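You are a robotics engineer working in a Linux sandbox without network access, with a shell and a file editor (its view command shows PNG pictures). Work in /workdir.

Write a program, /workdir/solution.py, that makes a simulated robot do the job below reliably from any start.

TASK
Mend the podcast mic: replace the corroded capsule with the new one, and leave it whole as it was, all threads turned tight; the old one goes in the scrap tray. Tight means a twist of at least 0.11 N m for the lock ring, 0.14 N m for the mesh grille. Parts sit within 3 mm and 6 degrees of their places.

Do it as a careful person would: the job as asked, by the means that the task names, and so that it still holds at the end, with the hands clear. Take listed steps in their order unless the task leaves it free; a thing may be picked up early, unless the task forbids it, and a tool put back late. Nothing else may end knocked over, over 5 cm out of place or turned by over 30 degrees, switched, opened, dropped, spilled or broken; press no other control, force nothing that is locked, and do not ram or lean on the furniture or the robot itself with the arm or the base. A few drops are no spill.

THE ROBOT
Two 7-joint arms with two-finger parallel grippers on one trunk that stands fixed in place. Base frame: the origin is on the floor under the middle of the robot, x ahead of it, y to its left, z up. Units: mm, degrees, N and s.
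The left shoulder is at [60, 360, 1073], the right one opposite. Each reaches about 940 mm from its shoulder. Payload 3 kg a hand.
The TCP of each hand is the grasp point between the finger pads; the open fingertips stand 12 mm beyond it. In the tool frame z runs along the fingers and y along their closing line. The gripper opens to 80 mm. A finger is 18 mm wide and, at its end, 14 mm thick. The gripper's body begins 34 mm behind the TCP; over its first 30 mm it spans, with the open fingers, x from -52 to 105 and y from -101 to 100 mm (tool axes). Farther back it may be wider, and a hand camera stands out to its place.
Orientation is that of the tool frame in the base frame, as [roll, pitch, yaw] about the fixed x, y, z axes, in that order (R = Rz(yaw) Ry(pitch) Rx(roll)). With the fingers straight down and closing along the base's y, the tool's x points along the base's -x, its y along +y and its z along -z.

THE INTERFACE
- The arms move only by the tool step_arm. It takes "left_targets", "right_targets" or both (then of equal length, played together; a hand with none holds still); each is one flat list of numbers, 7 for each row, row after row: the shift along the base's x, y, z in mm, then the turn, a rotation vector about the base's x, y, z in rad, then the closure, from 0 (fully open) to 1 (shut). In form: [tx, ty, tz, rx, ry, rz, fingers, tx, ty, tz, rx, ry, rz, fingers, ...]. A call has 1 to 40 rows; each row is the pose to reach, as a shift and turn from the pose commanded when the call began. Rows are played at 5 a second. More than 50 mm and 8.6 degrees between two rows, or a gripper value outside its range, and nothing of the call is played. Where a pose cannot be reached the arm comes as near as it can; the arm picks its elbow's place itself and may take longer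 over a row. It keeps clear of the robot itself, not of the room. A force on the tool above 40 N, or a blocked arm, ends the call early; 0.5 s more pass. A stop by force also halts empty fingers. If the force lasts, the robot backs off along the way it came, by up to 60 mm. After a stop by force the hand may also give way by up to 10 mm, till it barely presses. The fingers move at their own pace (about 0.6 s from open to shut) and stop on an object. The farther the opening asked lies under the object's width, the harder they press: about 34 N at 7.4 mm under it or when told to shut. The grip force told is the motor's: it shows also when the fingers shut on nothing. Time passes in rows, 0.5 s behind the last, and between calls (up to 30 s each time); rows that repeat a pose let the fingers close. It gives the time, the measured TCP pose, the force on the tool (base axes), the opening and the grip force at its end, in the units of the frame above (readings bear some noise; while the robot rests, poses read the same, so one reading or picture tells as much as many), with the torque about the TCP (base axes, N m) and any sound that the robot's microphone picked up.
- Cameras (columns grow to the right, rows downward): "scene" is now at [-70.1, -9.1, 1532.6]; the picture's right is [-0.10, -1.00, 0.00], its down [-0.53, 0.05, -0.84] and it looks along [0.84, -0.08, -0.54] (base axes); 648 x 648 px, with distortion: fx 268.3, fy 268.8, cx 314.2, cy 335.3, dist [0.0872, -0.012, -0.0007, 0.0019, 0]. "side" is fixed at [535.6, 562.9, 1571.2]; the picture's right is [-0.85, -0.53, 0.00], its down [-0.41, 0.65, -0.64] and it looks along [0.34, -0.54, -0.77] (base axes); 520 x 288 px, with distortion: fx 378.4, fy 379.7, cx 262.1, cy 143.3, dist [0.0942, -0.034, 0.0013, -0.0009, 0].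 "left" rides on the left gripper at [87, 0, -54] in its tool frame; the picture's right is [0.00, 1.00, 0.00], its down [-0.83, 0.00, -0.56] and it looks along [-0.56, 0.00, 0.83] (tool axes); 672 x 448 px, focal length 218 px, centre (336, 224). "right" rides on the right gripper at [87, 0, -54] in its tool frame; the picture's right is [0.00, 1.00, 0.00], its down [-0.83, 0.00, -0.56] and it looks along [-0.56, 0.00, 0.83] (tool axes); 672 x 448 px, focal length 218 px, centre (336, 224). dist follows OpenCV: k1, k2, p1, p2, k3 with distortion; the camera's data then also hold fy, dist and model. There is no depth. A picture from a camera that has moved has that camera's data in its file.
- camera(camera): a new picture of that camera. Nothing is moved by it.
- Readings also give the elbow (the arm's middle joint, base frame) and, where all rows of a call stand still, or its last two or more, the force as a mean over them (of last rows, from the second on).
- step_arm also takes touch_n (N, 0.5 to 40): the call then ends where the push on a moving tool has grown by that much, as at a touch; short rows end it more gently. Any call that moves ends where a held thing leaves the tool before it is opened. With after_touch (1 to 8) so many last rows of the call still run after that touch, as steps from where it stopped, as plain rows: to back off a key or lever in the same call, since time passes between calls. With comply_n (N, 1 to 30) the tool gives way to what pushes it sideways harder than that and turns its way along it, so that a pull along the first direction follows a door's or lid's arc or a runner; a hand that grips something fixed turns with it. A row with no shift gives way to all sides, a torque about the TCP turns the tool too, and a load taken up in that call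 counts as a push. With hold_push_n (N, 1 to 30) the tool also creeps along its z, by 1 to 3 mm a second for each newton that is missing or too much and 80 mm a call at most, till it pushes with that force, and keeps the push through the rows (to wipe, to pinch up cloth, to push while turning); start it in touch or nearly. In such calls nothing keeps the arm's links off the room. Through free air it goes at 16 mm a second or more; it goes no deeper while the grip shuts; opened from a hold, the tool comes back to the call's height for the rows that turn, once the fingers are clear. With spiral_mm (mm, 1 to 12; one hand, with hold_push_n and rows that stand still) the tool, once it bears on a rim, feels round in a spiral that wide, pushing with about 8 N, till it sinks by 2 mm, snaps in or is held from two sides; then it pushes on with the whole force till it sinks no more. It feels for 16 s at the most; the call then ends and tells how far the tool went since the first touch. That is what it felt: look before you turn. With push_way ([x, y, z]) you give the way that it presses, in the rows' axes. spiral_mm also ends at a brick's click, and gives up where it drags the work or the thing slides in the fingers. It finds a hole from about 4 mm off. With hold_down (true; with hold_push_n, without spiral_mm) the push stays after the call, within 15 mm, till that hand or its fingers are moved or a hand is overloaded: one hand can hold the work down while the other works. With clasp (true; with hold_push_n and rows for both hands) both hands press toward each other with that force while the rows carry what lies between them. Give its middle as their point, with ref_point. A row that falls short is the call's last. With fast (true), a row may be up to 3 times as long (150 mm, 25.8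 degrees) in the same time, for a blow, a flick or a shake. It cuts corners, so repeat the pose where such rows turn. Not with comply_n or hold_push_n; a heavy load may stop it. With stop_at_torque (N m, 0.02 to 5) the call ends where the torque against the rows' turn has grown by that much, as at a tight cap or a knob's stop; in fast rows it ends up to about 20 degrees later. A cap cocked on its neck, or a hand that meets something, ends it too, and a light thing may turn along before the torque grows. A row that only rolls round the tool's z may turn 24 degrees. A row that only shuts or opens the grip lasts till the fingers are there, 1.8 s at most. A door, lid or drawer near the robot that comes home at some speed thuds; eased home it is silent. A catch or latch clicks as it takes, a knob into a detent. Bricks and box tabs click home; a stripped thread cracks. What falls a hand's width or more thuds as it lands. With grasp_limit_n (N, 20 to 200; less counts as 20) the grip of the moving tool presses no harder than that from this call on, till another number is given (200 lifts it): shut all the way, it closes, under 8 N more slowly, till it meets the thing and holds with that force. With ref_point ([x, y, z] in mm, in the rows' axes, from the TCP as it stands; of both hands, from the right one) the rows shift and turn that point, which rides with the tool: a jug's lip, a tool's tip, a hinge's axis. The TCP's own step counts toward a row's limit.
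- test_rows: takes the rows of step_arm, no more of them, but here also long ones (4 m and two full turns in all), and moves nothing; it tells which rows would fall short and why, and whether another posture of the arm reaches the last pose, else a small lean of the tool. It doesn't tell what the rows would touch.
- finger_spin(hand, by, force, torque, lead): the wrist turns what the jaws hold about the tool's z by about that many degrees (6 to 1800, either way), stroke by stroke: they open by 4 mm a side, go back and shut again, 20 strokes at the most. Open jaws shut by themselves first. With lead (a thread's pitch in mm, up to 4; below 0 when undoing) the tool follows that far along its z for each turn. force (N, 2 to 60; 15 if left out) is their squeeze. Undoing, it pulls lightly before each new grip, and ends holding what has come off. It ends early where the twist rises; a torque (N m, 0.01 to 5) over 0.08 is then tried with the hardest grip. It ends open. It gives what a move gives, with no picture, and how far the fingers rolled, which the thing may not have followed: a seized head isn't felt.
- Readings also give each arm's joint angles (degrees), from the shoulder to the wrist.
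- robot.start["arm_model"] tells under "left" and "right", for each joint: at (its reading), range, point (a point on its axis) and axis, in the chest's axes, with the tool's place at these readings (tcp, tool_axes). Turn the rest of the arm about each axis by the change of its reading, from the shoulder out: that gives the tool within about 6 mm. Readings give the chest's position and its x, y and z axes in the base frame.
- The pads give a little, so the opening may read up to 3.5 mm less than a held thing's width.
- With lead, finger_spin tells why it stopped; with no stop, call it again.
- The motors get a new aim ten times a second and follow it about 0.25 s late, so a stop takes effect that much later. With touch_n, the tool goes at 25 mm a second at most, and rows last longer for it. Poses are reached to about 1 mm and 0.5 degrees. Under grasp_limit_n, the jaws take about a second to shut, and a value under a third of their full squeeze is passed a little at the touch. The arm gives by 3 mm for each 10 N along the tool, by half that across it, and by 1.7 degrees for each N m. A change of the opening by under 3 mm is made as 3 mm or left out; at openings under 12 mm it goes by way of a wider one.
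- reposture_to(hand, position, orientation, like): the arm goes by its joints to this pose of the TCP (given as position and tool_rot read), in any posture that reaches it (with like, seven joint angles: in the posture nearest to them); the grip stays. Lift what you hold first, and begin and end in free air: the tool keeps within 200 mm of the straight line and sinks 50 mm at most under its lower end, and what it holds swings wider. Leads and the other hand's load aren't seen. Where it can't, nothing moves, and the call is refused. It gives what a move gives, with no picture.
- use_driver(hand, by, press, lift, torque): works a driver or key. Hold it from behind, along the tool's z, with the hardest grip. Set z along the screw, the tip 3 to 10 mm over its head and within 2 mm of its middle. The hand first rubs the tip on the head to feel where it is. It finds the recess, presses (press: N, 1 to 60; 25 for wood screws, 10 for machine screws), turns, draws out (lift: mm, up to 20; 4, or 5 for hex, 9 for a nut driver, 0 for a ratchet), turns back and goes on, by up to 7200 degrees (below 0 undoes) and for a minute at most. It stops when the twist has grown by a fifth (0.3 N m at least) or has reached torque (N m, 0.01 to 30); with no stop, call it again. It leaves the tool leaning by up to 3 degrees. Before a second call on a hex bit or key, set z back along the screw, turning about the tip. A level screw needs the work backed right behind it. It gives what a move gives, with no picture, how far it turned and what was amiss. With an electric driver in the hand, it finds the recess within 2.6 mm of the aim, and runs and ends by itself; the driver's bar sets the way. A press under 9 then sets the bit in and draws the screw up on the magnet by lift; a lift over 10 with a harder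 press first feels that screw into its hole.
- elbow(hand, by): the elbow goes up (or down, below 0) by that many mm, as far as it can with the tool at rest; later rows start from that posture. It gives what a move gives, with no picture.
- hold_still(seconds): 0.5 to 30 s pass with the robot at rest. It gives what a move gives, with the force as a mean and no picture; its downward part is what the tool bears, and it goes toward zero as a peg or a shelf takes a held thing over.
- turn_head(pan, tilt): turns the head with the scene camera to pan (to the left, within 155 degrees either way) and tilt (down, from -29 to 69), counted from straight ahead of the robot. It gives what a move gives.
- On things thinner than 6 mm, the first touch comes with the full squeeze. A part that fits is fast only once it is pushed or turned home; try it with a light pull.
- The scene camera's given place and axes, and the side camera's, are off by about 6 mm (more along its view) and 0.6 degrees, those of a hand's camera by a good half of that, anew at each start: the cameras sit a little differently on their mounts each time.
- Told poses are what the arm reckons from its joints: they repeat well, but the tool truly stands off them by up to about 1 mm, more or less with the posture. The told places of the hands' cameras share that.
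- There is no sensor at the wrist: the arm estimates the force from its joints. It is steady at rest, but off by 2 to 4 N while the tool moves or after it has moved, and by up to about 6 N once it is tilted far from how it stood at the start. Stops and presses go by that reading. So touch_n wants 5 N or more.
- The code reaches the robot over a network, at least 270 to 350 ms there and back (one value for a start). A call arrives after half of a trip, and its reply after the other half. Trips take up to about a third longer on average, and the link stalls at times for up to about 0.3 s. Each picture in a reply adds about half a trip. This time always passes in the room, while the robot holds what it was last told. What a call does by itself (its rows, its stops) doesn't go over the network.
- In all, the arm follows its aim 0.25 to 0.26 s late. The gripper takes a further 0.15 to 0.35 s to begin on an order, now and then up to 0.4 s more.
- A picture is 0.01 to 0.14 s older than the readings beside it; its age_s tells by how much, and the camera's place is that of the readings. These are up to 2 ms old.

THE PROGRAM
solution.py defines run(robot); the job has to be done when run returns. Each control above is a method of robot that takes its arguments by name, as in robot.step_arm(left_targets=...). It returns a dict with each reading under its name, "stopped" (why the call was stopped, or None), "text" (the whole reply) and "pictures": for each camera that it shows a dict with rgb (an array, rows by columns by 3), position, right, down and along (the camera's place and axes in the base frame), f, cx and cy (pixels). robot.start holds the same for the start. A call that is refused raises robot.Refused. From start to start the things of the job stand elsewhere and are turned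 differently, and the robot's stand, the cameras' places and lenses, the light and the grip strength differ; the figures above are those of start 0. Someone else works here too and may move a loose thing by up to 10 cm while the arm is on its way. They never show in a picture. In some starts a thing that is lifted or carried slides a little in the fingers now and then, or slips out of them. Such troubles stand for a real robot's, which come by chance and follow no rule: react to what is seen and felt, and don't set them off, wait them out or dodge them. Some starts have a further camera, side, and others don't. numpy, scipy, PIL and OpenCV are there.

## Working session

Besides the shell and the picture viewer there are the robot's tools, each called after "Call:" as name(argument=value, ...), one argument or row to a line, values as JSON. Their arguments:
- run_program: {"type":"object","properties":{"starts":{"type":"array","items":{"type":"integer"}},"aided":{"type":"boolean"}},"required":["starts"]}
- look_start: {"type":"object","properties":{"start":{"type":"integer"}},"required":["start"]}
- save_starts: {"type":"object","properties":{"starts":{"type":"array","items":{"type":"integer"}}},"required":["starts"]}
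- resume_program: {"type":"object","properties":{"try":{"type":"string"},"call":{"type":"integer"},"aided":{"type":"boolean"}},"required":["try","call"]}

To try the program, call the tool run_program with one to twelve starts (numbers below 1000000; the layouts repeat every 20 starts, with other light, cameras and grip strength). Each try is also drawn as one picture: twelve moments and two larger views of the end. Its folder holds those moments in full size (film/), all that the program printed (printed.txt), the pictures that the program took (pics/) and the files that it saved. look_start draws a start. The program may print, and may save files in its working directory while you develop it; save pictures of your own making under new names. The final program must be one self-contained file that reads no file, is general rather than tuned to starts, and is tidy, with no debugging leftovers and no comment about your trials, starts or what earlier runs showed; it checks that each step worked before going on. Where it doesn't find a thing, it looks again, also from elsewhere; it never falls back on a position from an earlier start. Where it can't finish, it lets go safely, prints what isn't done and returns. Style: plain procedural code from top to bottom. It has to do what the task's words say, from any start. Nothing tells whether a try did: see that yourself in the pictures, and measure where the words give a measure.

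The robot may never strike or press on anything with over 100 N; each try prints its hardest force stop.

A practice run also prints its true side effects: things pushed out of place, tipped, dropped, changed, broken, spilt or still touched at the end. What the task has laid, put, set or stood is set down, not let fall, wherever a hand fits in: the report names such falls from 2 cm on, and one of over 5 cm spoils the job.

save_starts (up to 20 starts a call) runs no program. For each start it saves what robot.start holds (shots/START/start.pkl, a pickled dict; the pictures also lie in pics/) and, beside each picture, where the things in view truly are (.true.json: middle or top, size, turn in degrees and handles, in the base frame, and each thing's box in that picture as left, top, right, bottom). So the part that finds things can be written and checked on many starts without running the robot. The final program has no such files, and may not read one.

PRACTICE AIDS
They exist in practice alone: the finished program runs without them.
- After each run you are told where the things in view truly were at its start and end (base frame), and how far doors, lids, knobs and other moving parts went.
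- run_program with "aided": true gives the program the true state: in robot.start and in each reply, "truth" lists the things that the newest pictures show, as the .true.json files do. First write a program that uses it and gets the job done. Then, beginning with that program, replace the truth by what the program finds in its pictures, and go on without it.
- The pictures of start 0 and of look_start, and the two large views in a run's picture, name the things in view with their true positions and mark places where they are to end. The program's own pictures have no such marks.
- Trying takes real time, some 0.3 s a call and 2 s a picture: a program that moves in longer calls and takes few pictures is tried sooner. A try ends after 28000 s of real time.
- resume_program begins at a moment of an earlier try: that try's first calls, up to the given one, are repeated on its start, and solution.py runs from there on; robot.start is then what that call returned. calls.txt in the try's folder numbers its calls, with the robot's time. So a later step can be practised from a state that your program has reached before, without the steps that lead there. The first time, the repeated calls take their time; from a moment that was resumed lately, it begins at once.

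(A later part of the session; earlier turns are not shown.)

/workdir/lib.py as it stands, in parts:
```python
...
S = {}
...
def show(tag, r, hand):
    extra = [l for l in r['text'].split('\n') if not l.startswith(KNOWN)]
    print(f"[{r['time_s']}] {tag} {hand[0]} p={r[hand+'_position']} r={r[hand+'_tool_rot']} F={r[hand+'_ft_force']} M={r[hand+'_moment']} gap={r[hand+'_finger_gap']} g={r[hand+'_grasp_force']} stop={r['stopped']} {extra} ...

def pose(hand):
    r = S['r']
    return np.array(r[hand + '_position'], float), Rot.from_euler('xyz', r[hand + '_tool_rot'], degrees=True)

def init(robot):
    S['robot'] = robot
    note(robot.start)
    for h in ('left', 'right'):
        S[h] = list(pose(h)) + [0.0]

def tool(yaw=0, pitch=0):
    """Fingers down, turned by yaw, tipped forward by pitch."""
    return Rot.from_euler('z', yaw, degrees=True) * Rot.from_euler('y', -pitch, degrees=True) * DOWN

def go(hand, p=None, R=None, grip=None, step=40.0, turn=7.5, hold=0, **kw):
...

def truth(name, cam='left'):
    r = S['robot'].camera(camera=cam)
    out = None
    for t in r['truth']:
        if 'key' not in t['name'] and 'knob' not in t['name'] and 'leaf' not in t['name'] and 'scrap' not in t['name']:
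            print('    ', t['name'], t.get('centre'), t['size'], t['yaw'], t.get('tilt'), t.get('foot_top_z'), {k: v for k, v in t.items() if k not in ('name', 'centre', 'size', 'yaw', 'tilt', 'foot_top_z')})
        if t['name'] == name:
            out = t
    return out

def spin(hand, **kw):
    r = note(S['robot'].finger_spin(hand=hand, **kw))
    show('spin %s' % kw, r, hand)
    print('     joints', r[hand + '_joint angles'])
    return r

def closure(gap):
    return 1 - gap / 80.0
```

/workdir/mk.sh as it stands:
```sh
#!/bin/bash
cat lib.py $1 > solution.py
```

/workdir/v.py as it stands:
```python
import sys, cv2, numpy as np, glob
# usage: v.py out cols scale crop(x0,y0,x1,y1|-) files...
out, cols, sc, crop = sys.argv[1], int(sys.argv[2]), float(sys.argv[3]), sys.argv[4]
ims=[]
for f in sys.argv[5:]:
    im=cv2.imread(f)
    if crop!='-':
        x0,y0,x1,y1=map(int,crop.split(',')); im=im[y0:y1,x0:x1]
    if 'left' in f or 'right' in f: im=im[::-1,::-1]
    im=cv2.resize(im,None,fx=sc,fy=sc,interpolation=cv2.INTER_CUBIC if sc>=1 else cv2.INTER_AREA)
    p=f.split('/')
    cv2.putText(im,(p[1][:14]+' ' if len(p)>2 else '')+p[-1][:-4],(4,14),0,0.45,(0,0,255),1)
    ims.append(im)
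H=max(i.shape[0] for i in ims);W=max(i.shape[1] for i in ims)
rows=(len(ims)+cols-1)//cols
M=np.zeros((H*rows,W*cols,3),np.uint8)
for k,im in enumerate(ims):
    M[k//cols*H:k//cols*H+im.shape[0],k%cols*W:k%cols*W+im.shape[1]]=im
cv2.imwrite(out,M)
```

Call:
resume_program(
  try="006_start3",
  call=11,
  aided=true,
)

```text
start 3: the program ran to its end; ended at 148 s after 22 calls; force stops 0; side effects: pod grille is still touched; picture: runs/007_start3/film.png
truly, at the start (base frame, mm): podcast mic middle [678.0, 38.0, 768.0], turned -70.0 degrees; new capsule middle [760.0, 182.0, 757.0], turned 155.0 degrees; pop liner middle [678.0, 38.0, 816.0], turned -70.0 degrees; lock ring middle [678.0, 38.0, 795.0], turned -70.0 degrees; mesh grille middle [678.0, 38.0, 808.0], turned -70.0 degrees; pod scrap top [810.0, -130.0, 744.0], turned -90.0 degrees; scrap tray middle [810.0, -130.0, 754.0], turned -90.0 degrees; cream keycap middle [675.0, 410.0, 746.0], turned -90.0 degrees; pink keycap middle [700.0, 362.0, 746.0], turned -90.0 degrees; pink keycap middle [725.0, 410.0, 746.0], turned -90.0 degrees; cream keycap middle [750.0, 362.0, 746.0], turned -90.0 degrees; black knob middle [670.0, 515.0, 748.0], turned -90.0 degrees; cream keycap middle [775.0, 410.0, 746.0], turned -90.0 degrees; cream keycap middle [800.0, 362.0, 746.0], turned -90.0 degrees
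truly, at the end (base frame, mm): podcast mic middle [680.0, 38.0, 768.0], turned -70.0 degrees; new capsule middle [760.0, 182.0, 757.0], turned 155.0 degrees; pop liner middle [681.0, 39.0, 816.0], turned -66.0 degrees; lock ring middle [680.0, 38.0, 795.0], turned -69.0 degrees; mesh grille middle [683.0, 39.0, 866.0], turned -75.0 degrees; pod scrap top [810.0, -130.0, 744.0], turned -90.0 degrees; scrap tray middle [810.0, -130.0, 754.0], turned -90.0 degrees; microphone leaflet middle [1000.0, 79.0, 873.0], turned -94.0 degrees; pink keycap middle [700.0, 362.0, 746.0], turned -90.0 degrees; cream keycap middle [750.0, 362.0, 746.0], turned -90.0 degrees; cream keycap middle [800.0, 362.0, 746.0], turned -90.0 degrees; cream keycap middle [675.0, 410.0, 746.0], turned -90.0 degrees; pink keycap middle [725.0, 410.0, 746.0], turned -90.0 degrees; cream keycap middle [775.0, 410.0, 746.0], turned -90.0 degrees; teal keycap middle [825.0, 410.0, 746.0], turned -90.0 degrees
 0.1, -179.7] F=[-10.3, 5.3, 26.9] M=[-0.97, 0.14, 0.05] gap=79.4 g=0.1 stop=None []
     podcast mic [679.0, 38.0, 768.0] [110.0, 110.0, 56.0] -70.0 0 [740.0, 796.0] {}
     new capsule [760.0, 182.0, 757.0] [27.0, 27.0, 34.0] 155.0 0 [740.0, 774.0] {}
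     pop liner [680.0, 33.0, 821.0] [37.0, 37.0, 28.0] -61.0 20 [800.0, 843.0] {}
     lock ring [679.0, 38.0, 795.0] [37.0, 37.0, 14.0] -69.0 0 [788.0, 802.0] {}
     mesh grille [680.0, 29.0, 824.0] [48.0, 48.0, 60.0] -72.0 20 [786.0, 863.0] {}
[138.2] go [679.4  37.9 834.1] l p=[677.0, 37.5, 819.4] r=[180.0, -0.4, -179.8] F=[-1.8, -1.9, -0.2] M=[-0.06, 0.2, -0.02] gap=46.0 g=39.4 stop=None []
[139.8] go [677.   37.5 819.4] l p=[677.0, 37.5, 819.4] r=[180.0, -0.4, -179.8] F=[-1.8, -1.9, 0.2] M=[-0.05, 0.19, -0.03] gap=46.0 g=39.5 stop=None []
[141.5] go [677.   37.5 819.4] l p=[677.0, 37.5, 819.4] r=[180.0, -0.4, -179.8] F=[-1.8, -1.9, 0.0] M=[-0.03, 0.18, 0.0] gap=46.0 g=39.4 stop=None []
     podcast mic [679.0, 38.0, 768.0] [110.0, 110.0, 56.0] -70.0 0 [740.0, 796.0] {}
     new capsule [760.0, 182.0, 757.0] [27.0, 27.0, 34.0] 155.0 0 [740.0, 774.0] {}
     pop liner [681.0, 40.0, 816.0] [37.0, 37.0, 28.0] -64.0 0 [802.0, 830.0] {}
     lock ring [679.0, 38.0, 795.0] [37.0, 37.0, 14.0] -69.0 0 [788.0, 802.0] {}
     mesh grille [680.0, 38.0, 815.0] [48.0, 48.0, 60.0] -75.0 0 [784.0, 845.0] {}
[144.6] go [678.5  38.  830. ] l p=[678.9, 38.5, 829.3] r=[180.0, -0.4, -179.8] F=[-1.5, -1.7, -1.5] M=[0.04, 0.21, 0.05] gap=46.0 g=39.5 stop=None []
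     podcast mic [680.0, 38.0, 768.0] [110.0, 110.0, 56.0] -70.0 0 [740.0, 796.0] {}
     new capsule [760.0, 182.0, 757.0] [27.0, 27.0, 34.0] 155.0 0 [740.0, 774.0] {}
     pop liner [681.0, 40.0, 816.0] [37.0, 37.0, 28.0] -64.0 0 [802.0, 830.0] {}
     lock ring [680.0, 38.0, 795.0] [37.0, 37.0, 14.0] -69.0 0 [788.0, 802.0] {}
     mesh grille [682.0, 39.0, 825.0] [48.0, 48.0, 60.0] -75.0 0 [795.0, 855.0] {}
[146.9] go [678.5  38.  870. ] l p=[679.2, 38.4, 870.7] r=[179.9, -0.3, -179.8] F=[-0.2, -0.3, -1.2] M=[0.01, 0.06, -0.03] gap=46.4 g=39.9 stop=None []
     podcast mic [680.0, 38.0, 768.0] [110.0, 110.0, 56.0] -70.0 0 [740.0, 796.0] {}
     new capsule [760.0, 182.0, 757.0] [27.0, 27.0, 34.0] 155.0 0 [740.0, 774.0] {}
     pop liner [681.0, 39.0, 816.0] [37.0, 37.0, 28.0] -66.0 0 [802.0, 830.0] {}
     lock ring [680.0, 38.0, 795.0] [37.0, 37.0, 14.0] -69.0 0 [788.0, 802.0] {}
     mesh grille [683.0, 39.0, 866.0] [48.0, 48.0, 60.0] -75.0 1 [836.0, 897.0] {}
```

```bash
cd /workdir; grep -v "podcast mic\|new caps" runs/007_start3/printed.txt | cut -c1-330 | head -40;  F=($(ls runs/007_start3/pics/*left.png)); python3 v.py pics/a.png 3 0.9 - ${F[@]}
```

```text
[120.0] go [679.6  38.  915.7] l p=[679.5, 38.0, 916.0] r=[179.9, 0.0, -179.6] F=[-0.7, -0.9, 0.3] M=[-0.01, 0.02, -0.03] gap=46.4 g=39.6 stop=None []
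     pop liner [678.0, 38.0, 816.0] [37.0, 37.0, 28.0] -69.0 0 [802.0, 830.0] {}
     lock ring [679.0, 38.0, 795.0] [37.0, 37.0, 14.0] -69.0 0 [788.0, 802.0] {}
     mesh grille [680.0, 39.0, 896.0] [48.0, 48.0, 60.0] -72.0 1 [865.0, 926.0] {}
[123.1] go [640. 230. 916.] l p=[639.6, 229.1, 915.3] r=[-179.9, -0.1, -179.7] F=[0.3, -0.1, 0.8] M=[0.04, 0.07, -0.16] gap=46.4 g=39.7 stop=None []
[125.3] go [640. 230. 798.] l p=[640.7, 230.6, 798.2] r=[-179.8, -0.1, -179.7] F=[0.1, -1.0, -0.5] M=[0.1, 0.01, 0.07] gap=46.4 g=39.8 stop=None []
     pop liner [678.0, 38.0, 816.0] [37.0, 37.0, 28.0] -69.0 0 [802.0, 830.0] {}
     lock ring [679.0, 38.0, 795.0] [37.0, 37.0, 14.0] -69.0 0 [788.0, 802.0] {}
     mesh grille [640.0, 231.0, 779.0] [48.0, 48.0, 60.0] -72.0 1 [749.0, 809.0] {}
[127.4] go [640. 230. 780.] l p=[640.2, 230.4, 790.5] r=[-179.8, -0.1, -179.7] F=[0.5, 0.6, 0.9] M=[-0.03, 0.03, 0.05] gap=46.4 g=39.8 stop=stopped in row 1 (left hand): the force on the tool changed by as much as was asked; the commanded pose now lies on the row's line, as far along as the tool got ["stopped in row 1 (left hand
     pop liner [678.0, 38.0, 816.0] [37.0, 37.0, 28.0] -69.0 0 [802.0, 830.0] {}
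     lock ring [679.0, 38.0, 795.0] [37.0, 37.0, 14.0] -69.0 0 [788.0, 802.0] {}
     mesh grille [641.0, 231.0, 770.0] [48.0, 48.0, 60.0] -72.0 1 [740.0, 801.0] {}
[130.0] go [640.2 230.4 790.5] l p=[640.2, 230.4, 790.4] r=[-179.8, -0.1, -179.7] F=[0.7, 0.4, 0.8] M=[-0.02, 0.04, 0.04] gap=80.0 g=0.0 stop=None []
[131.4] go [640. 230. 900.] l p=[639.4, 230.0, 900.0] r=[-179.8, -0.1, -179.7] F=[-0.1, -0.6, -0.1] M=[0.13, -0.07, -0.01] gap=80.0 g=0.0 stop=None []
     pop liner [678.0, 38.0, 816.0] [37.0, 37.0, 28.0] -69.0 0 [802.0, 830.0] {}
     lock ring [679.0, 38.0, 795.0] [37.0, 37.0, 14.0] -69.0 0 [788.0, 802.0] {}
     mesh grille [640.0, 214.0, 880.0] [48.0, 48.0, 60.0] -72.0 2 [850.0, 911.0] {}
[133.7] go [678.5  38.  900. ] l p=[679.3, 37.7, 900.1] r=[180.0, -0.2, -179.7] F=[-1.4, -0.4, 0.0] M=[0.03, -0.07, -0.07] gap=80.0 g=0.1 stop=None []
     pop liner [678.0, 38.0, 816.0] [37.0, 37.0, 28.0] -69.0 0 [802.0, 830.0] {}
     lock ring [679.0, 38.0, 795.0] [37.0, 37.0, 14.0] -69.0 0 [788.0, 802.0] {}
     mesh grille [679.0, 22.0, 880.0] [48.0, 48.0, 60.0] -72.0 2 [849.0, 911.0] {}
[135.7] go [678.5  38.  820. ] l p=[679.4, 37.9, 834.1] r=[-178.1, 0.1, -179.7] F=[-10.3, 5.3, 26.9] M=[-0.97, 0.14, 0.05] gap=79.4 g=0.1 stop=None []
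     pop liner [680.0, 33.0, 821.0] [37.0, 37.0, 28.0] -61.0 20 [800.0, 843.0] {}
     lock ring [679.0, 38.0, 795.0] [37.0, 37.0, 14.0] -69.0 0 [788.0, 802.0] {}
     mesh grille [680.0, 29.0, 824.0] [48.0, 48.0, 60.0] -72.0 20 [786.0, 863.0] {}
[138.2] go [679.4  37.9 834.1] l p=[677.0, 37.5, 819.4] r=[180.0, -0.4, -179.8] F=[-1.8, -1.9, -0.2] M=[-0.06, 0.2, -0.02] gap=46.0 g=39.4 stop=None []
[139.8] go [677.   37.5 819.4] l p=[677.0, 37.5, 819.4] r=[180.0, -0.4, -179.8] F=[-1.8, -1.9, 0.2] M=[-0.05, 0.19, -0.03] gap=46.0 g=39.5 stop=None []
[141.5] go [677.   37.5 819.4] l p=[677.0, 37.5, 819.4] r=[180.0, -0.4, -179.8] F=[-1.8, -1.9, 0.0] M=[-0.03, 0.18, 0.0] gap=46.0 g=39.4 stop=None []
     pop liner [681.0, 40.0, 816.0] [37.0, 37.0, 28.0] -64.0 0 [802.0, 830.0] {}
     lock ring [679.0, 38.0, 795.0] [37.0, 37.0, 14.0] -69.0 0 [788.0, 802.0] {}
     mesh grille [680.0, 38.0, 815.0] [48.0, 48.0, 60.0] -75.0 0 [784.0, 845.0] {}
[144.6] go [678.5  38.  830. ] l p=[678.9, 38.5, 829.3] r=[180.0, -0.4, -179.8] F=[-1.5, -1.7, -1.5] M=[0.04, 0.21, 0.05] gap=46.0 g=39.5 stop=None []
     pop liner [681.0, 40.0, 816.0] [37.0, 37.0, 28.0] -64.0 0 [802.0, 830.0] {}
     lock ring [680.0, 38.0, 795.0] [37.0, 37.0, 14.0] -69.0 0 [788.0, 802.0] {}
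     mesh grille [682.0, 39.0, 825.0] [48.0, 48.0, 60.0] -75.0 0 [795.0, 855.0] {}
[146.9] go [678.5  38.  870. ] l p=[679.2, 38.4, 870.7] r=[179.9, -0.3, -179.8] F=[-0.2, -0.3, -1.2] M=[0.01, 0.06, -0.03] gap=46.4 g=39.9 stop=None []
     pop liner [681.0, 39.0, 816.0] [37.0, 37.0, 28.0] -66.0 0 [802.0, 830.0] {}
     lock ring [680.0, 38.0, 795.0] [37.0, 37.0, 14.0] -69.0 0 [788.0, 802.0] {}
     mesh grille [683.0, 39.0, 866.0] [48.0, 48.0, 60.0] -75.0 1 [836.0, 897.0] {}
```

View /workdir/pics/a.png

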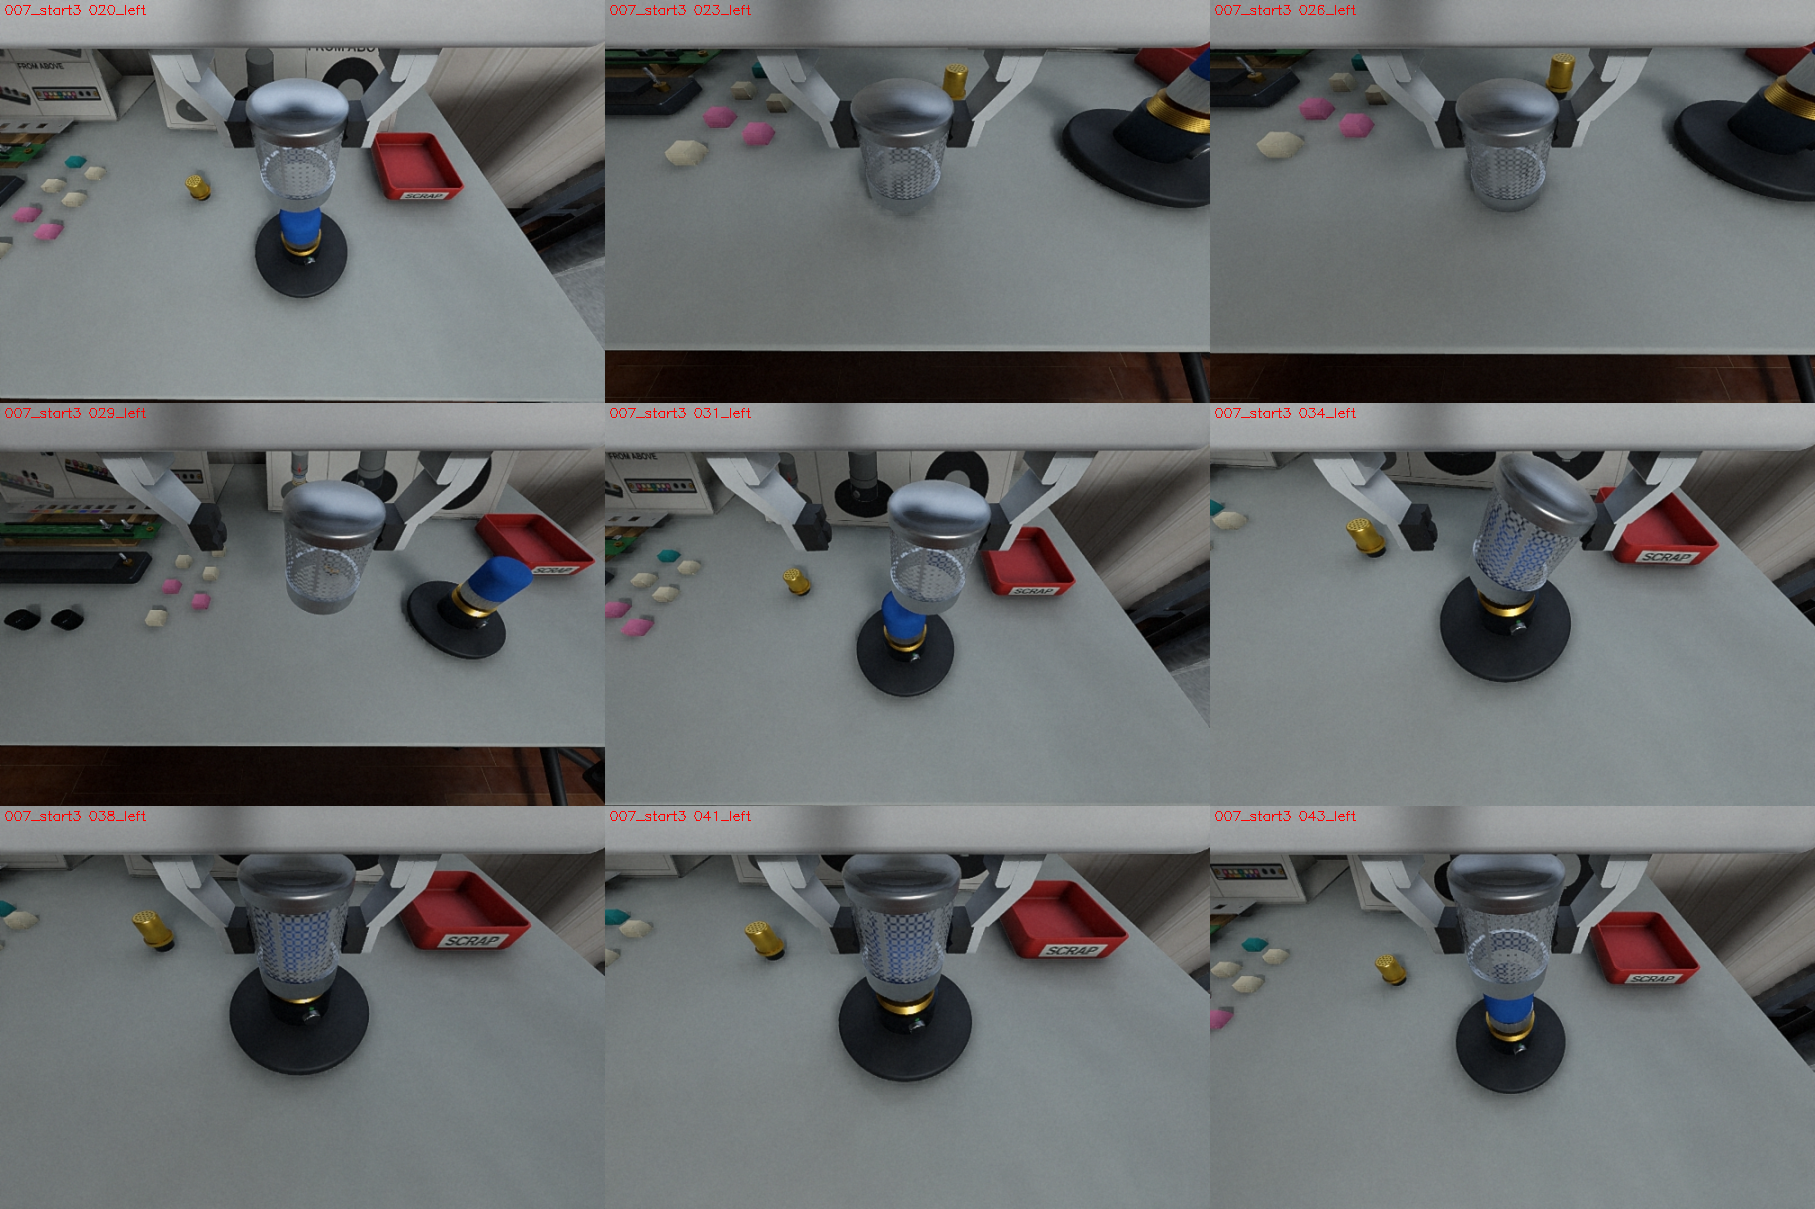

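```bash
cd /workdir; python3 v.py pics/a.png 2 3.2 210,200,470,380 runs/007_start3/pics/026_left.png runs/007_start3/pics/029_left.png runs/007_start3/pics/041_left.png runs/003_start0/pics/024_left.png; cat runs/007_start3/calls.txt | tr '\n' ';'
```

```text
1 2.5 s step_arm;2 3.7 s step_arm;3 4.0 s camera;4 12.8 s finger_spin;5 13.2 s camera;6 48.9 s finger_spin;7 112.2 s finger_spin;8 112.5 s camera;9 114.3 s step_arm;10 114.7 s camera;11 116.5 s step_arm;12 120.0 s step_arm;13 120.4 s camera;14 123.1 s step_arm;15 125.3 s step_arm;16 125.7 s camera;17 127.4 s step_arm;18 127.8 s camera;19 130.0 s step_arm;20 131.4 s step_arm;21 131.7 s camera;22 133.7 s step_arm;23 134.1 s camera;24 135.7 s step_arm;25 136.0 s camera;26 138.2 s step_arm;27 139.8 s step_arm;28 141.5 s step_arm;29 141.8 s camera;30 144.6 s step_arm;31 144.9 s camera;32 146.9 s step_arm;33 147.2 s camera;
```

View /workdir/pics/a.png

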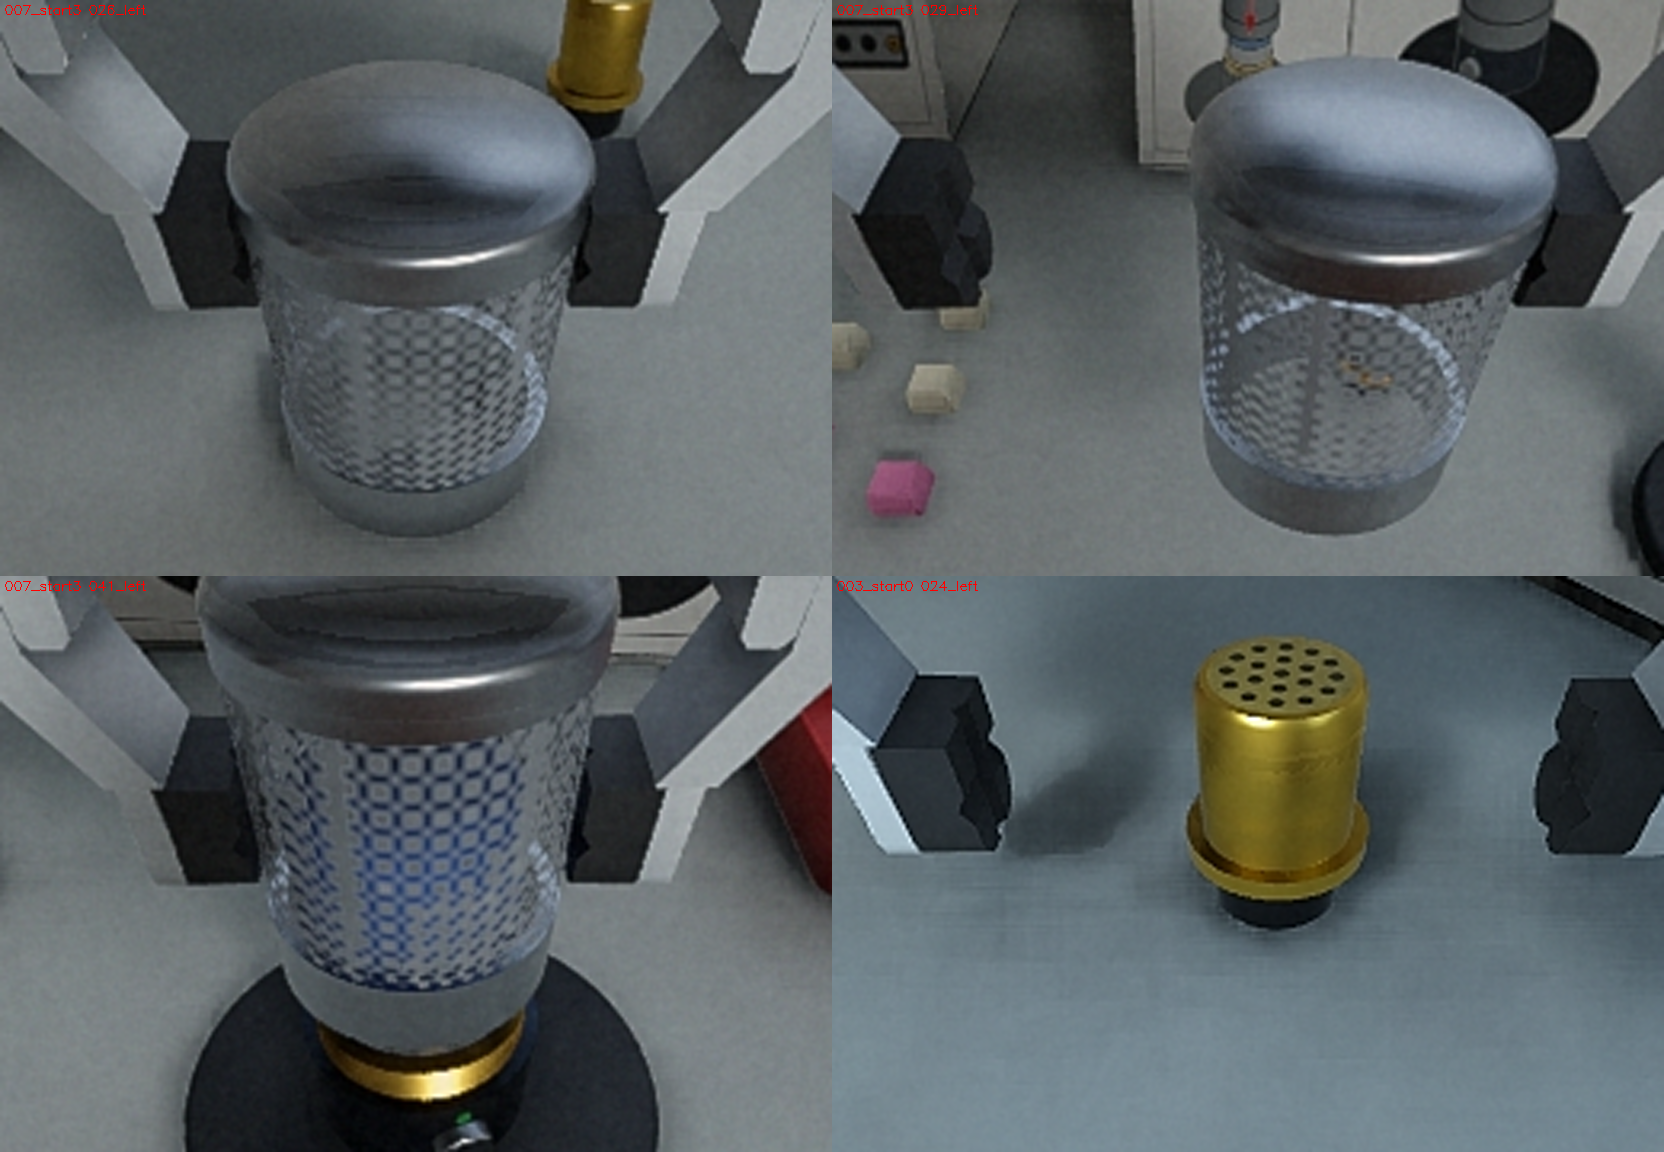

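```bash
cd /workdir; python3 - <<'E'
s=open('lib.py').read()
s=s.replace("def truth(name, cam='left'):","def truth(name, cam='left', only=''):").replace("if 'key' not in t['name'] and","if only in t['name'] and 'key' not in t['name'] and")
s=s.replace("stop={r['stopped']} {extra}","{[e[:110] for e in extra if 'stops so' not in e]}")
open('lib.py','w').write(s)
E
cat > e2.py <<'E'

def run(robot):
    init(robot)
    S['left'][2] = 1.0
    go('left', grip=1, hold=3, grasp_limit_n=20); truth('', only='grille')
    for g in (47, 50, 54, 60, 70, 80):
        go('left', grip=closure(g), hold=2); truth('', only='grille')
    p, R = pose('left')
    go('left', p + [0, 0, 40], step=10); truth('', only='grille')
E
./mk.sh e2.py
```

```text
(no output)
```

Call:
resume_program(
  try="007_start3",
  call=17,
  aided=true,
)

```text
start 3: the program ran to its end; ended at 145 s after 16 calls; force stops 0; side effects: pod grille is still touched; picture: runs/008_start3/film.png
truly, at the start (base frame, mm): podcast mic middle [678.0, 38.0, 768.0], turned -70.0 degrees; new capsule middle [760.0, 182.0, 757.0], turned 155.0 degrees; pop liner middle [678.0, 38.0, 816.0], turned -70.0 degrees; lock ring middle [678.0, 38.0, 795.0], turned -70.0 degrees; mesh grille middle [678.0, 38.0, 808.0], turned -70.0 degrees; pod scrap top [810.0, -130.0, 744.0], turned -90.0 degrees; scrap tray middle [810.0, -130.0, 754.0], turned -90.0 degrees; cream keycap middle [675.0, 410.0, 746.0], turned -90.0 degrees; pink keycap middle [700.0, 362.0, 746.0], turned -90.0 degrees; pink keycap middle [725.0, 410.0, 746.0], turned -90.0 degrees; cream keycap middle [750.0, 362.0, 746.0], turned -90.0 degrees; black knob middle [670.0, 515.0, 748.0], turned -90.0 degrees; cream keycap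 middle [775.0, 410.0, 746.0], turned -90.0 degrees; cream keycap middle [800.0, 362.0, 746.0], turned -90.0 degrees
truly, at the end (base frame, mm): podcast mic middle [679.0, 38.0, 768.0], turned -69.0 degrees; new capsule middle [760.0, 182.0, 757.0], turned 155.0 degrees; pop liner middle [678.0, 38.0, 816.0], turned -69.0 degrees; lock ring middle [679.0, 38.0, 795.0], turned -69.0 degrees; mesh grille middle [640.0, 215.0, 810.0], turned -73.0 degrees; pod scrap top [810.0, -130.0, 744.0], turned -90.0 degrees; pink keycap middle [700.0, 362.0, 746.0], turned -90.0 degrees; cream keycap middle [750.0, 362.0, 746.0], turned -90.0 degrees; cream keycap middle [675.0, 410.0, 746.0], turned -90.0 degrees; pink keycap middle [725.0, 410.0, 746.0], turned -90.0 degrees; cream keycap middle [800.0, 362.0, 746.0], turned -90.0 degrees; cream keycap middle [775.0, 410.0, 746.0], turned -90.0 degrees; teal keycap middle [825.0, 410.0, 746.0], turned -90.0 degrees; black knob middle [670.0, 515.0, 748.0], turned -90.0 degrees; black knob middle [670.0, 570.0, 748.0], turned -90.0 degrees; scrap tray middle [810.0, -130.0, 754.0], turned -90.0 degrees
[129.1] go [640.3 230.4 790.4] l p=[640.3, 230.4, 790.4] r=[-179.8, -0.1, -179.7] F=[0.8, 0.5, 1.1] M=[-0.03, 0.05, 0.04] gap=46.4 g=19.9 []
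     mesh grille [641.0, 231.0, 770.0] [48.0, 48.0, 60.0] -72.0 1 [740.0, 801.0] {}
[131.5] go [640.3 230.4 790.4] l p=[640.3, 230.3, 790.4] r=[-179.7, -0.1, -179.7] F=[0.8, 0.2, 1.1] M=[-0.02, 0.08, 0.06] gap=47.3 g=0.2 []
     mesh grille [641.0, 231.0, 771.0] [48.0, 48.0, 60.0] -72.0 2 [740.0, 802.0] {}
[133.4] go [640.3 230.3 790.4] l p=[640.2, 230.4, 790.3] r=[-179.7, -0.1, -179.7] F=[0.7, 0.4, 1.1] M=[-0.01, 0.04, 0.05] gap=50.4 g=0.1 []
     mesh grille [641.0, 229.0, 771.0] [48.0, 48.0, 60.0] -72.0 2 [740.0, 802.0] {}
[135.4] go [640.2 230.4 790.3] l p=[640.2, 230.3, 790.3] r=[-179.7, -0.1, -179.7] F=[0.5, 0.6, 0.8] M=[-0.04, 0.03, 0.06] gap=54.3 g=0.1 []
     mesh grille [641.0, 227.0, 771.0] [48.0, 48.0, 60.0] -72.0 2 [740.0, 802.0] {}
[137.7] go [640.2 230.3 790.3] l p=[640.2, 230.4, 790.3] r=[-179.7, -0.1, -179.7] F=[0.6, 0.5, 0.8] M=[-0.04, 0.04, 0.04] gap=60.4 g=0.0 []
     mesh grille [641.0, 224.0, 771.0] [48.0, 48.0, 60.0] -72.0 2 [740.0, 802.0] {}
[140.0] go [640.2 230.4 790.3] l p=[640.2, 230.4, 790.3] r=[-179.7, -0.1, -179.7] F=[0.6, 0.6, 1.1] M=[-0.02, 0.03, 0.04] gap=70.3 g=0.0 []
     mesh grille [641.0, 220.0, 771.0] [48.0, 48.0, 60.0] -73.0 2 [740.0, 802.0] {}
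[142.6] go [640.2 230.4 790.3] l p=[640.2, 230.4, 790.3] r=[-179.7, -0.1, -179.7] F=[0.6, 0.6, 1.0] M=[-0.02, 0.03, 0.05] gap=80.0 g=0.0 []
     mesh grille [641.0, 215.0, 771.0] [48.0, 48.0, 60.0] -73.0 2 [740.0, 802.0] {}
[144.7] go [640.2 230.4 830.3] l p=[639.4, 230.4, 830.2] r=[-179.8, -0.1, -179.7] F=[-0.1, -0.9, -1.0] M=[0.06, 0.09, -0.15] gap=80.0 g=0.1 []
     mesh grille [640.0, 214.0, 811.0] [48.0, 48.0, 60.0] -73.0 1 [780.0, 841.0] {}
```

```bash
cd /workdir; cat > e2.py <<'E'

def run(robot):
    init(robot)
    S['left'][2] = 1.0
    p, R = pose('left')
    go('left', p + [0, 0, 80], step=20, grasp_limit_n=20); truth('', only='grille')
    go('left', [640, 230, 916], tool(0));
    go('left', [640, 230, 798])
    go('left', [640, 230, 780], touch_n=6); truth('', only='grille')
    go('left', grip=closure(60), hold=2); t = truth('mesh grille', only='grille')
    go('left', grip=0, hold=2); t = truth('mesh grille', only='grille')
    if abs(t['centre'][1] - 230) > 5:
        return
    for z, f in ((800, 20), (800, 200), (796, 20), (796, 200), (780, 20), (780, 200), (790, 20), (790, 200)):
        c = t['centre']
        go('left', [c[0], c[1], z])
        go('left', grip=1, hold=3, grasp_limit_n=f)
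        go('left', [c[0], c[1], z + 20], step=10)
        go('left', [c[0], c[1], z], step=10)
        go('left', grip=0, hold=2); t = truth('mesh grille', only='grille')
        if abs(t['centre'][1] - c[1]) > 5:
            return
E
./mk.sh e2.py
```

```text
(no output)
```

Call:
resume_program(
  try="007_start3",
  call=7,
  aided=true,
)

```text
start 3: the program ran to its end; ended at 126 s after 10 calls; force stops 0; side effects: pod grille is still touched; picture: runs/009_start3/film.png
truly, at the start (base frame, mm): podcast mic middle [678.0, 38.0, 768.0], turned -70.0 degrees; new capsule middle [760.0, 182.0, 757.0], turned 155.0 degrees; pop liner middle [678.0, 38.0, 816.0], turned -70.0 degrees; lock ring middle [678.0, 38.0, 795.0], turned -70.0 degrees; mesh grille middle [678.0, 38.0, 808.0], turned -70.0 degrees; pod scrap top [810.0, -130.0, 744.0], turned -90.0 degrees; scrap tray middle [810.0, -130.0, 754.0], turned -90.0 degrees; cream keycap middle [675.0, 410.0, 746.0], turned -90.0 degrees; pink keycap middle [700.0, 362.0, 746.0], turned -90.0 degrees; pink keycap middle [725.0, 410.0, 746.0], turned -90.0 degrees; cream keycap middle [750.0, 362.0, 746.0], turned -90.0 degrees; black knob middle [670.0, 515.0, 748.0], turned -90.0 degrees; cream keycap middle [775.0, 410.0, 746.0], turned -90.0 degrees; cream keycap middle [800.0, 362.0, 746.0], turned -90.0 degrees
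truly, at the end (base frame, mm): podcast mic middle [679.0, 38.0, 768.0], turned -69.0 degrees; new capsule middle [760.0, 182.0, 757.0], turned 155.0 degrees; pop liner middle [678.0, 38.0, 816.0], turned -69.0 degrees; lock ring middle [679.0, 38.0, 795.0], turned -69.0 degrees; mesh grille middle [640.0, 214.0, 771.0], turned -73.0 degrees; pod scrap top [810.0, -130.0, 744.0], turned -90.0 degrees; pink keycap middle [700.0, 362.0, 746.0], turned -90.0 degrees; cream keycap middle [750.0, 362.0, 746.0], turned -90.0 degrees; cream keycap middle [675.0, 410.0, 746.0], turned -90.0 degrees; pink keycap middle [725.0, 410.0, 746.0], turned -90.0 degrees; cream keycap middle [800.0, 362.0, 746.0], turned -90.0 degrees; cream keycap middle [775.0, 410.0, 746.0], turned -90.0 degrees; teal keycap middle [825.0, 410.0, 746.0], turned -90.0 degrees; black knob middle [670.0, 515.0, 748.0], turned -90.0 degrees; black knob middle [670.0, 570.0, 748.0], turned -90.0 degrees; scrap tray middle [810.0, -130.0, 754.0], turned -90.0 degrees
[113.8] go [678.7  37.7 916.1] l p=[679.0, 38.0, 916.7] r=[-179.5, 0.3, -89.5] F=[-0.3, -1.2, -0.7] M=[0.14, 0.02, -0.04] gap=46.4 g=20.1 []
     mesh grille [679.0, 39.0, 897.0] [48.0, 48.0, 60.0] 18.0 0 [867.0, 927.0] {}
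[117.8] go [640. 230. 916.] l p=[640.0, 229.6, 916.0] r=[-179.8, -0.1, -179.4] F=[-1.6, -0.9, 0.3] M=[0.1, -0.18, -0.02] gap=46.4 g=20.2 []
[119.2] go [640. 230. 798.] l p=[639.7, 230.5, 797.8] r=[-179.8, 0.0, -179.9] F=[-0.5, -0.8, 0.5] M=[0.02, -0.08, 0.06] gap=46.4 g=20.5 []
[120.8] go [640. 230. 780.] l p=[639.7, 229.2, 790.4] r=[-179.8, -0.1, -179.9] F=[-0.4, -0.6, 1.0] M=[0.1, -0.12, 0.05] gap=46.4 g=20.4 ['stopped in row 1 (left hand): the force on the tool changed by as much as was asked; the commanded pose now li']
     mesh grille [640.0, 230.0, 770.0] [48.0, 48.0, 60.0] -72.0 1 [740.0, 801.0] {}
[122.9] go [639.7 229.2 790.4] l p=[639.8, 229.3, 790.3] r=[-179.8, -0.1, -179.9] F=[-0.1, -1.1, 0.8] M=[0.14, -0.1, 0.07] gap=60.4 g=0.4 []
     mesh grille [640.0, 223.0, 771.0] [48.0, 48.0, 60.0] -72.0 2 [740.0, 801.0] {}
[125.3] go [639.8 229.3 790.3] l p=[639.7, 229.7, 790.3] r=[-179.8, -0.1, -179.9] F=[-0.4, -1.2, 1.1] M=[0.15, -0.11, 0.07] gap=80.0 g=0.2 []
     mesh grille [640.0, 214.0, 771.0] [48.0, 48.0, 60.0] -73.0 2 [740.0, 801.0] {}
```

```bash
cd /workdir; cat > e2.py <<'E'

def run(robot):
    init(robot)
    go('left', [678, 38, 837.5])
    r = spin('left', by=-1500, force=30, lead=-1.5); truth('', only='grille')
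    S['left'][2] = 1.0
    p, R = pose('left')
    go('left', p + [0, 0, 80], step=20, grasp_limit_n=20); truth('', only='grille')
    go('left', [640, 230, 916], tool(0));
    go('left', [640, 230, 808])
    go('left', [640, 230, 780], touch_n=6); truth('', only='grille')
    go('left', grip=closure(60), hold=2); t = truth('mesh grille', only='grille')
    go('left', grip=0, hold=2); t = truth('mesh grille', only='grille')
    if abs(t['centre'][1] - 230) > 5:
        return
    for z, f in ((800, 20), (800, 200), (796, 20), (796, 200), (780, 20), (780, 200), (790, 20), (790, 200)):
        c = t['centre']
        go('left', [c[0], c[1], z])
        go('left', grip=1, hold=3, grasp_limit_n=f)
        go('left', [c[0], c[1], z + 20], step=10)
        go('left', [c[0], c[1], z], step=10)
        go('left', grip=0, hold=2); t = truth('mesh grille', only='grille')
        if abs(t['centre'][1] - c[1]) > 5:
            return
E
./mk.sh e2.py
```

```text
(no output)
```

Call:
resume_program(
  try="007_start3",
  call=2,
  aided=true,
)

```text
start 3: the program ran to its end; ended at 96 s after 13 calls; force stops 0; side effects: none; picture: runs/010_start3/film.png
truly, at the start (base frame, mm): podcast mic middle [678.0, 38.0, 768.0], turned -70.0 degrees; new capsule middle [760.0, 182.0, 757.0], turned 155.0 degrees; pop liner middle [678.0, 38.0, 816.0], turned -70.0 degrees; lock ring middle [678.0, 38.0, 795.0], turned -70.0 degrees; mesh grille middle [678.0, 38.0, 808.0], turned -70.0 degrees; pod scrap top [810.0, -130.0, 744.0], turned -90.0 degrees; scrap tray middle [810.0, -130.0, 754.0], turned -90.0 degrees; cream keycap middle [675.0, 410.0, 746.0], turned -90.0 degrees; pink keycap middle [700.0, 362.0, 746.0], turned -90.0 degrees; pink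 keycap middle [725.0, 410.0, 746.0], turned -90.0 degrees; cream keycap middle [750.0, 362.0, 746.0], turned -90.0 degrees; black knob middle [670.0, 515.0, 748.0], turned -90.0 degrees; cream keycap middle [775.0, 410.0, 746.0], turned -90.0 degrees; cream keycap middle [800.0, 362.0, 746.0], turned -90.0 degrees
truly, at the end (base frame, mm): podcast mic middle [678.0, 38.0, 768.0], turned -70.0 degrees; new capsule middle [760.0, 182.0, 757.0], turned 155.0 degrees; pop liner middle [678.0, 38.0, 816.0], turned -70.0 degrees; mesh grille middle [678.0, 38.0, 810.0], turned 17.0 degrees; pod scrap top [810.0, -130.0, 744.0], turned -90.0 degrees; pink keycap middle [700.0, 362.0, 746.0], turned -90.0 degrees; cream keycap middle [750.0, 362.0, 746.0], turned -90.0 degrees; cream keycap middle [675.0, 410.0, 746.0], turned -90.0 degrees; pink keycap middle [725.0, 410.0, 746.0], turned -90.0 degrees; cream keycap middle [800.0, 362.0, 746.0], turned -90.0 degrees; cream keycap middle [775.0, 410.0, 746.0], turned -90.0 degrees; teal keycap middle [825.0, 410.0, 746.0], turned -90.0 degrees; black knob middle [670.0, 515.0, 748.0], turned -90.0 degrees; black knob middle [670.0, 570.0, 748.0], turned -90.0 degrees; scrap tray middle [810.0, -130.0, 754.0], turned -90.0 degrees; microphone leaflet middle [1000.0, 79.0, 873.0], turned -94.0 degrees
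[4.8] go [678.   38.  837.5] l p=[677.3, 39.1, 836.9] r=[-179.9, 0.0, -180.0] F=[0.1, -0.8, -1.4] M=[0.12, 0.08, -0.02] gap=80.0 g=0.2 []
[80.7] spin {'by': -1500, 'force': 30, 'lead': -1.5} l p=[677.8, 37.7, 840.2] r=[179.9, -0.6, -88.9] F=[0.1, -1.6, -0.7] M=[0.28, 0.02, 0.11] gap=70.1 g=0.1 ['fingers rolled: -811.0', 'strokes: 6']
     joints [37.1, 42.8, -11.5, 91.3, 11.5, 46.8, 111.8]
     mesh grille [678.0, 38.0, 810.0] [48.0, 48.0, 60.0] 17.0 0 [780.0, 840.0] {}
[83.0] go [677.8  37.7 920.2] l p=[677.4, 38.2, 920.8] r=[180.0, -0.5, -89.0] F=[-2.3, -0.5, -0.6] M=[-0.1, -0.3, -0.01] gap=45.0 g=0.1 []
     mesh grille [678.0, 38.0, 810.0] [48.0, 48.0, 60.0] 17.0 0 [780.0, 840.0] {}
[86.9] go [640. 230. 916.] l p=[640.2, 228.4, 915.5] r=[-179.8, 0.0, 179.8] F=[0.6, -1.1, 0.6] M=[0.05, 0.1, -0.02] gap=0.0 g=20.9 []
[88.4] go [640. 230. 808.] l p=[640.4, 231.2, 808.9] r=[-179.8, 0.0, -179.9] F=[-1.1, 0.2, 1.9] M=[-0.07, -0.06, 0.07] gap=0.0 g=21.4 []
[90.3] go [640. 230. 780.] l p=[640.4, 230.2, 779.4] r=[-179.8, 0.0, -179.9] F=[-0.4, -1.0, 1.9] M=[0.12, -0.02, 0.06] gap=0.0 g=21.6 []
     mesh grille [678.0, 38.0, 810.0] [48.0, 48.0, 60.0] 17.0 0 [780.0, 840.0] {}
[92.9] go [640.4 230.2 779.4] l p=[640.3, 230.2, 779.4] r=[-179.9, 0.0, -179.9] F=[-0.4, -0.9, 1.9] M=[0.12, -0.03, 0.06] gap=60.4 g=0.1 []
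     mesh grille [678.0, 38.0, 810.0] [48.0, 48.0, 60.0] 17.0 0 [780.0, 840.0] {}
[95.2] go [640.3 230.2 779.4] l p=[640.3, 230.2, 779.5] r=[-179.9, 0.0, -179.9] F=[-0.2, -0.8, 1.9] M=[0.11, 0.0, 0.07] gap=80.0 g=0.0 []
     mesh grille [678.0, 38.0, 810.0] [48.0, 48.0, 60.0] 17.0 0 [780.0, 840.0] {}
```

```bash
cd /workdir; sed 's/ r=\[[^]]*\]//; s/ M=\[[^]]*\]//' runs/010*/printed.txt | cut -c1-200 | head -14
```

```text
[4.8] go [678.   38.  837.5] l p=[677.3, 39.1, 836.9] F=[0.1, -0.8, -1.4] gap=80.0 g=0.2 []
[80.7] spin {'by': -1500, 'force': 30, 'lead': -1.5} l p=[677.8, 37.7, 840.2] F=[0.1, -1.6, -0.7] gap=70.1 g=0.1 ['fingers rolled: -811.0', 'strokes: 6']
     joints [37.1, 42.8, -11.5, 91.3, 11.5, 46.8, 111.8]
     mesh grille [678.0, 38.0, 810.0] [48.0, 48.0, 60.0] 17.0 0 [780.0, 840.0] {}
[83.0] go [677.8  37.7 920.2] l p=[677.4, 38.2, 920.8] F=[-2.3, -0.5, -0.6] gap=45.0 g=0.1 []
     mesh grille [678.0, 38.0, 810.0] [48.0, 48.0, 60.0] 17.0 0 [780.0, 840.0] {}
[86.9] go [640. 230. 916.] l p=[640.2, 228.4, 915.5] F=[0.6, -1.1, 0.6] gap=0.0 g=20.9 []
[88.4] go [640. 230. 808.] l p=[640.4, 231.2, 808.9] F=[-1.1, 0.2, 1.9] gap=0.0 g=21.4 []
[90.3] go [640. 230. 780.] l p=[640.4, 230.2, 779.4] F=[-0.4, -1.0, 1.9] gap=0.0 g=21.6 []
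     mesh grille [678.0, 38.0, 810.0] [48.0, 48.0, 60.0] 17.0 0 [780.0, 840.0] {}
[92.9] go [640.4 230.2 779.4] l p=[640.3, 230.2, 779.4] F=[-0.4, -0.9, 1.9] gap=60.4 g=0.1 []
     mesh grille [678.0, 38.0, 810.0] [48.0, 48.0, 60.0] 17.0 0 [780.0, 840.0] {}
[95.2] go [640.3 230.2 779.4] l p=[640.3, 230.2, 779.5] F=[-0.2, -0.8, 1.9] gap=80.0 g=0.0 []
     mesh grille [678.0, 38.0, 810.0] [48.0, 48.0, 60.0] 17.0 0 [780.0, 840.0] {}
```

```bash
cd /workdir; head -5 runs/010*/calls.txt; sed -i "/837.5/d" e2.py; ./mk.sh e2.py
```

```text
1 2.5 s step_arm
2 3.7 s step_arm
3 4.8 s step_arm
4 80.7 s finger_spin
5 81.0 s camera
```

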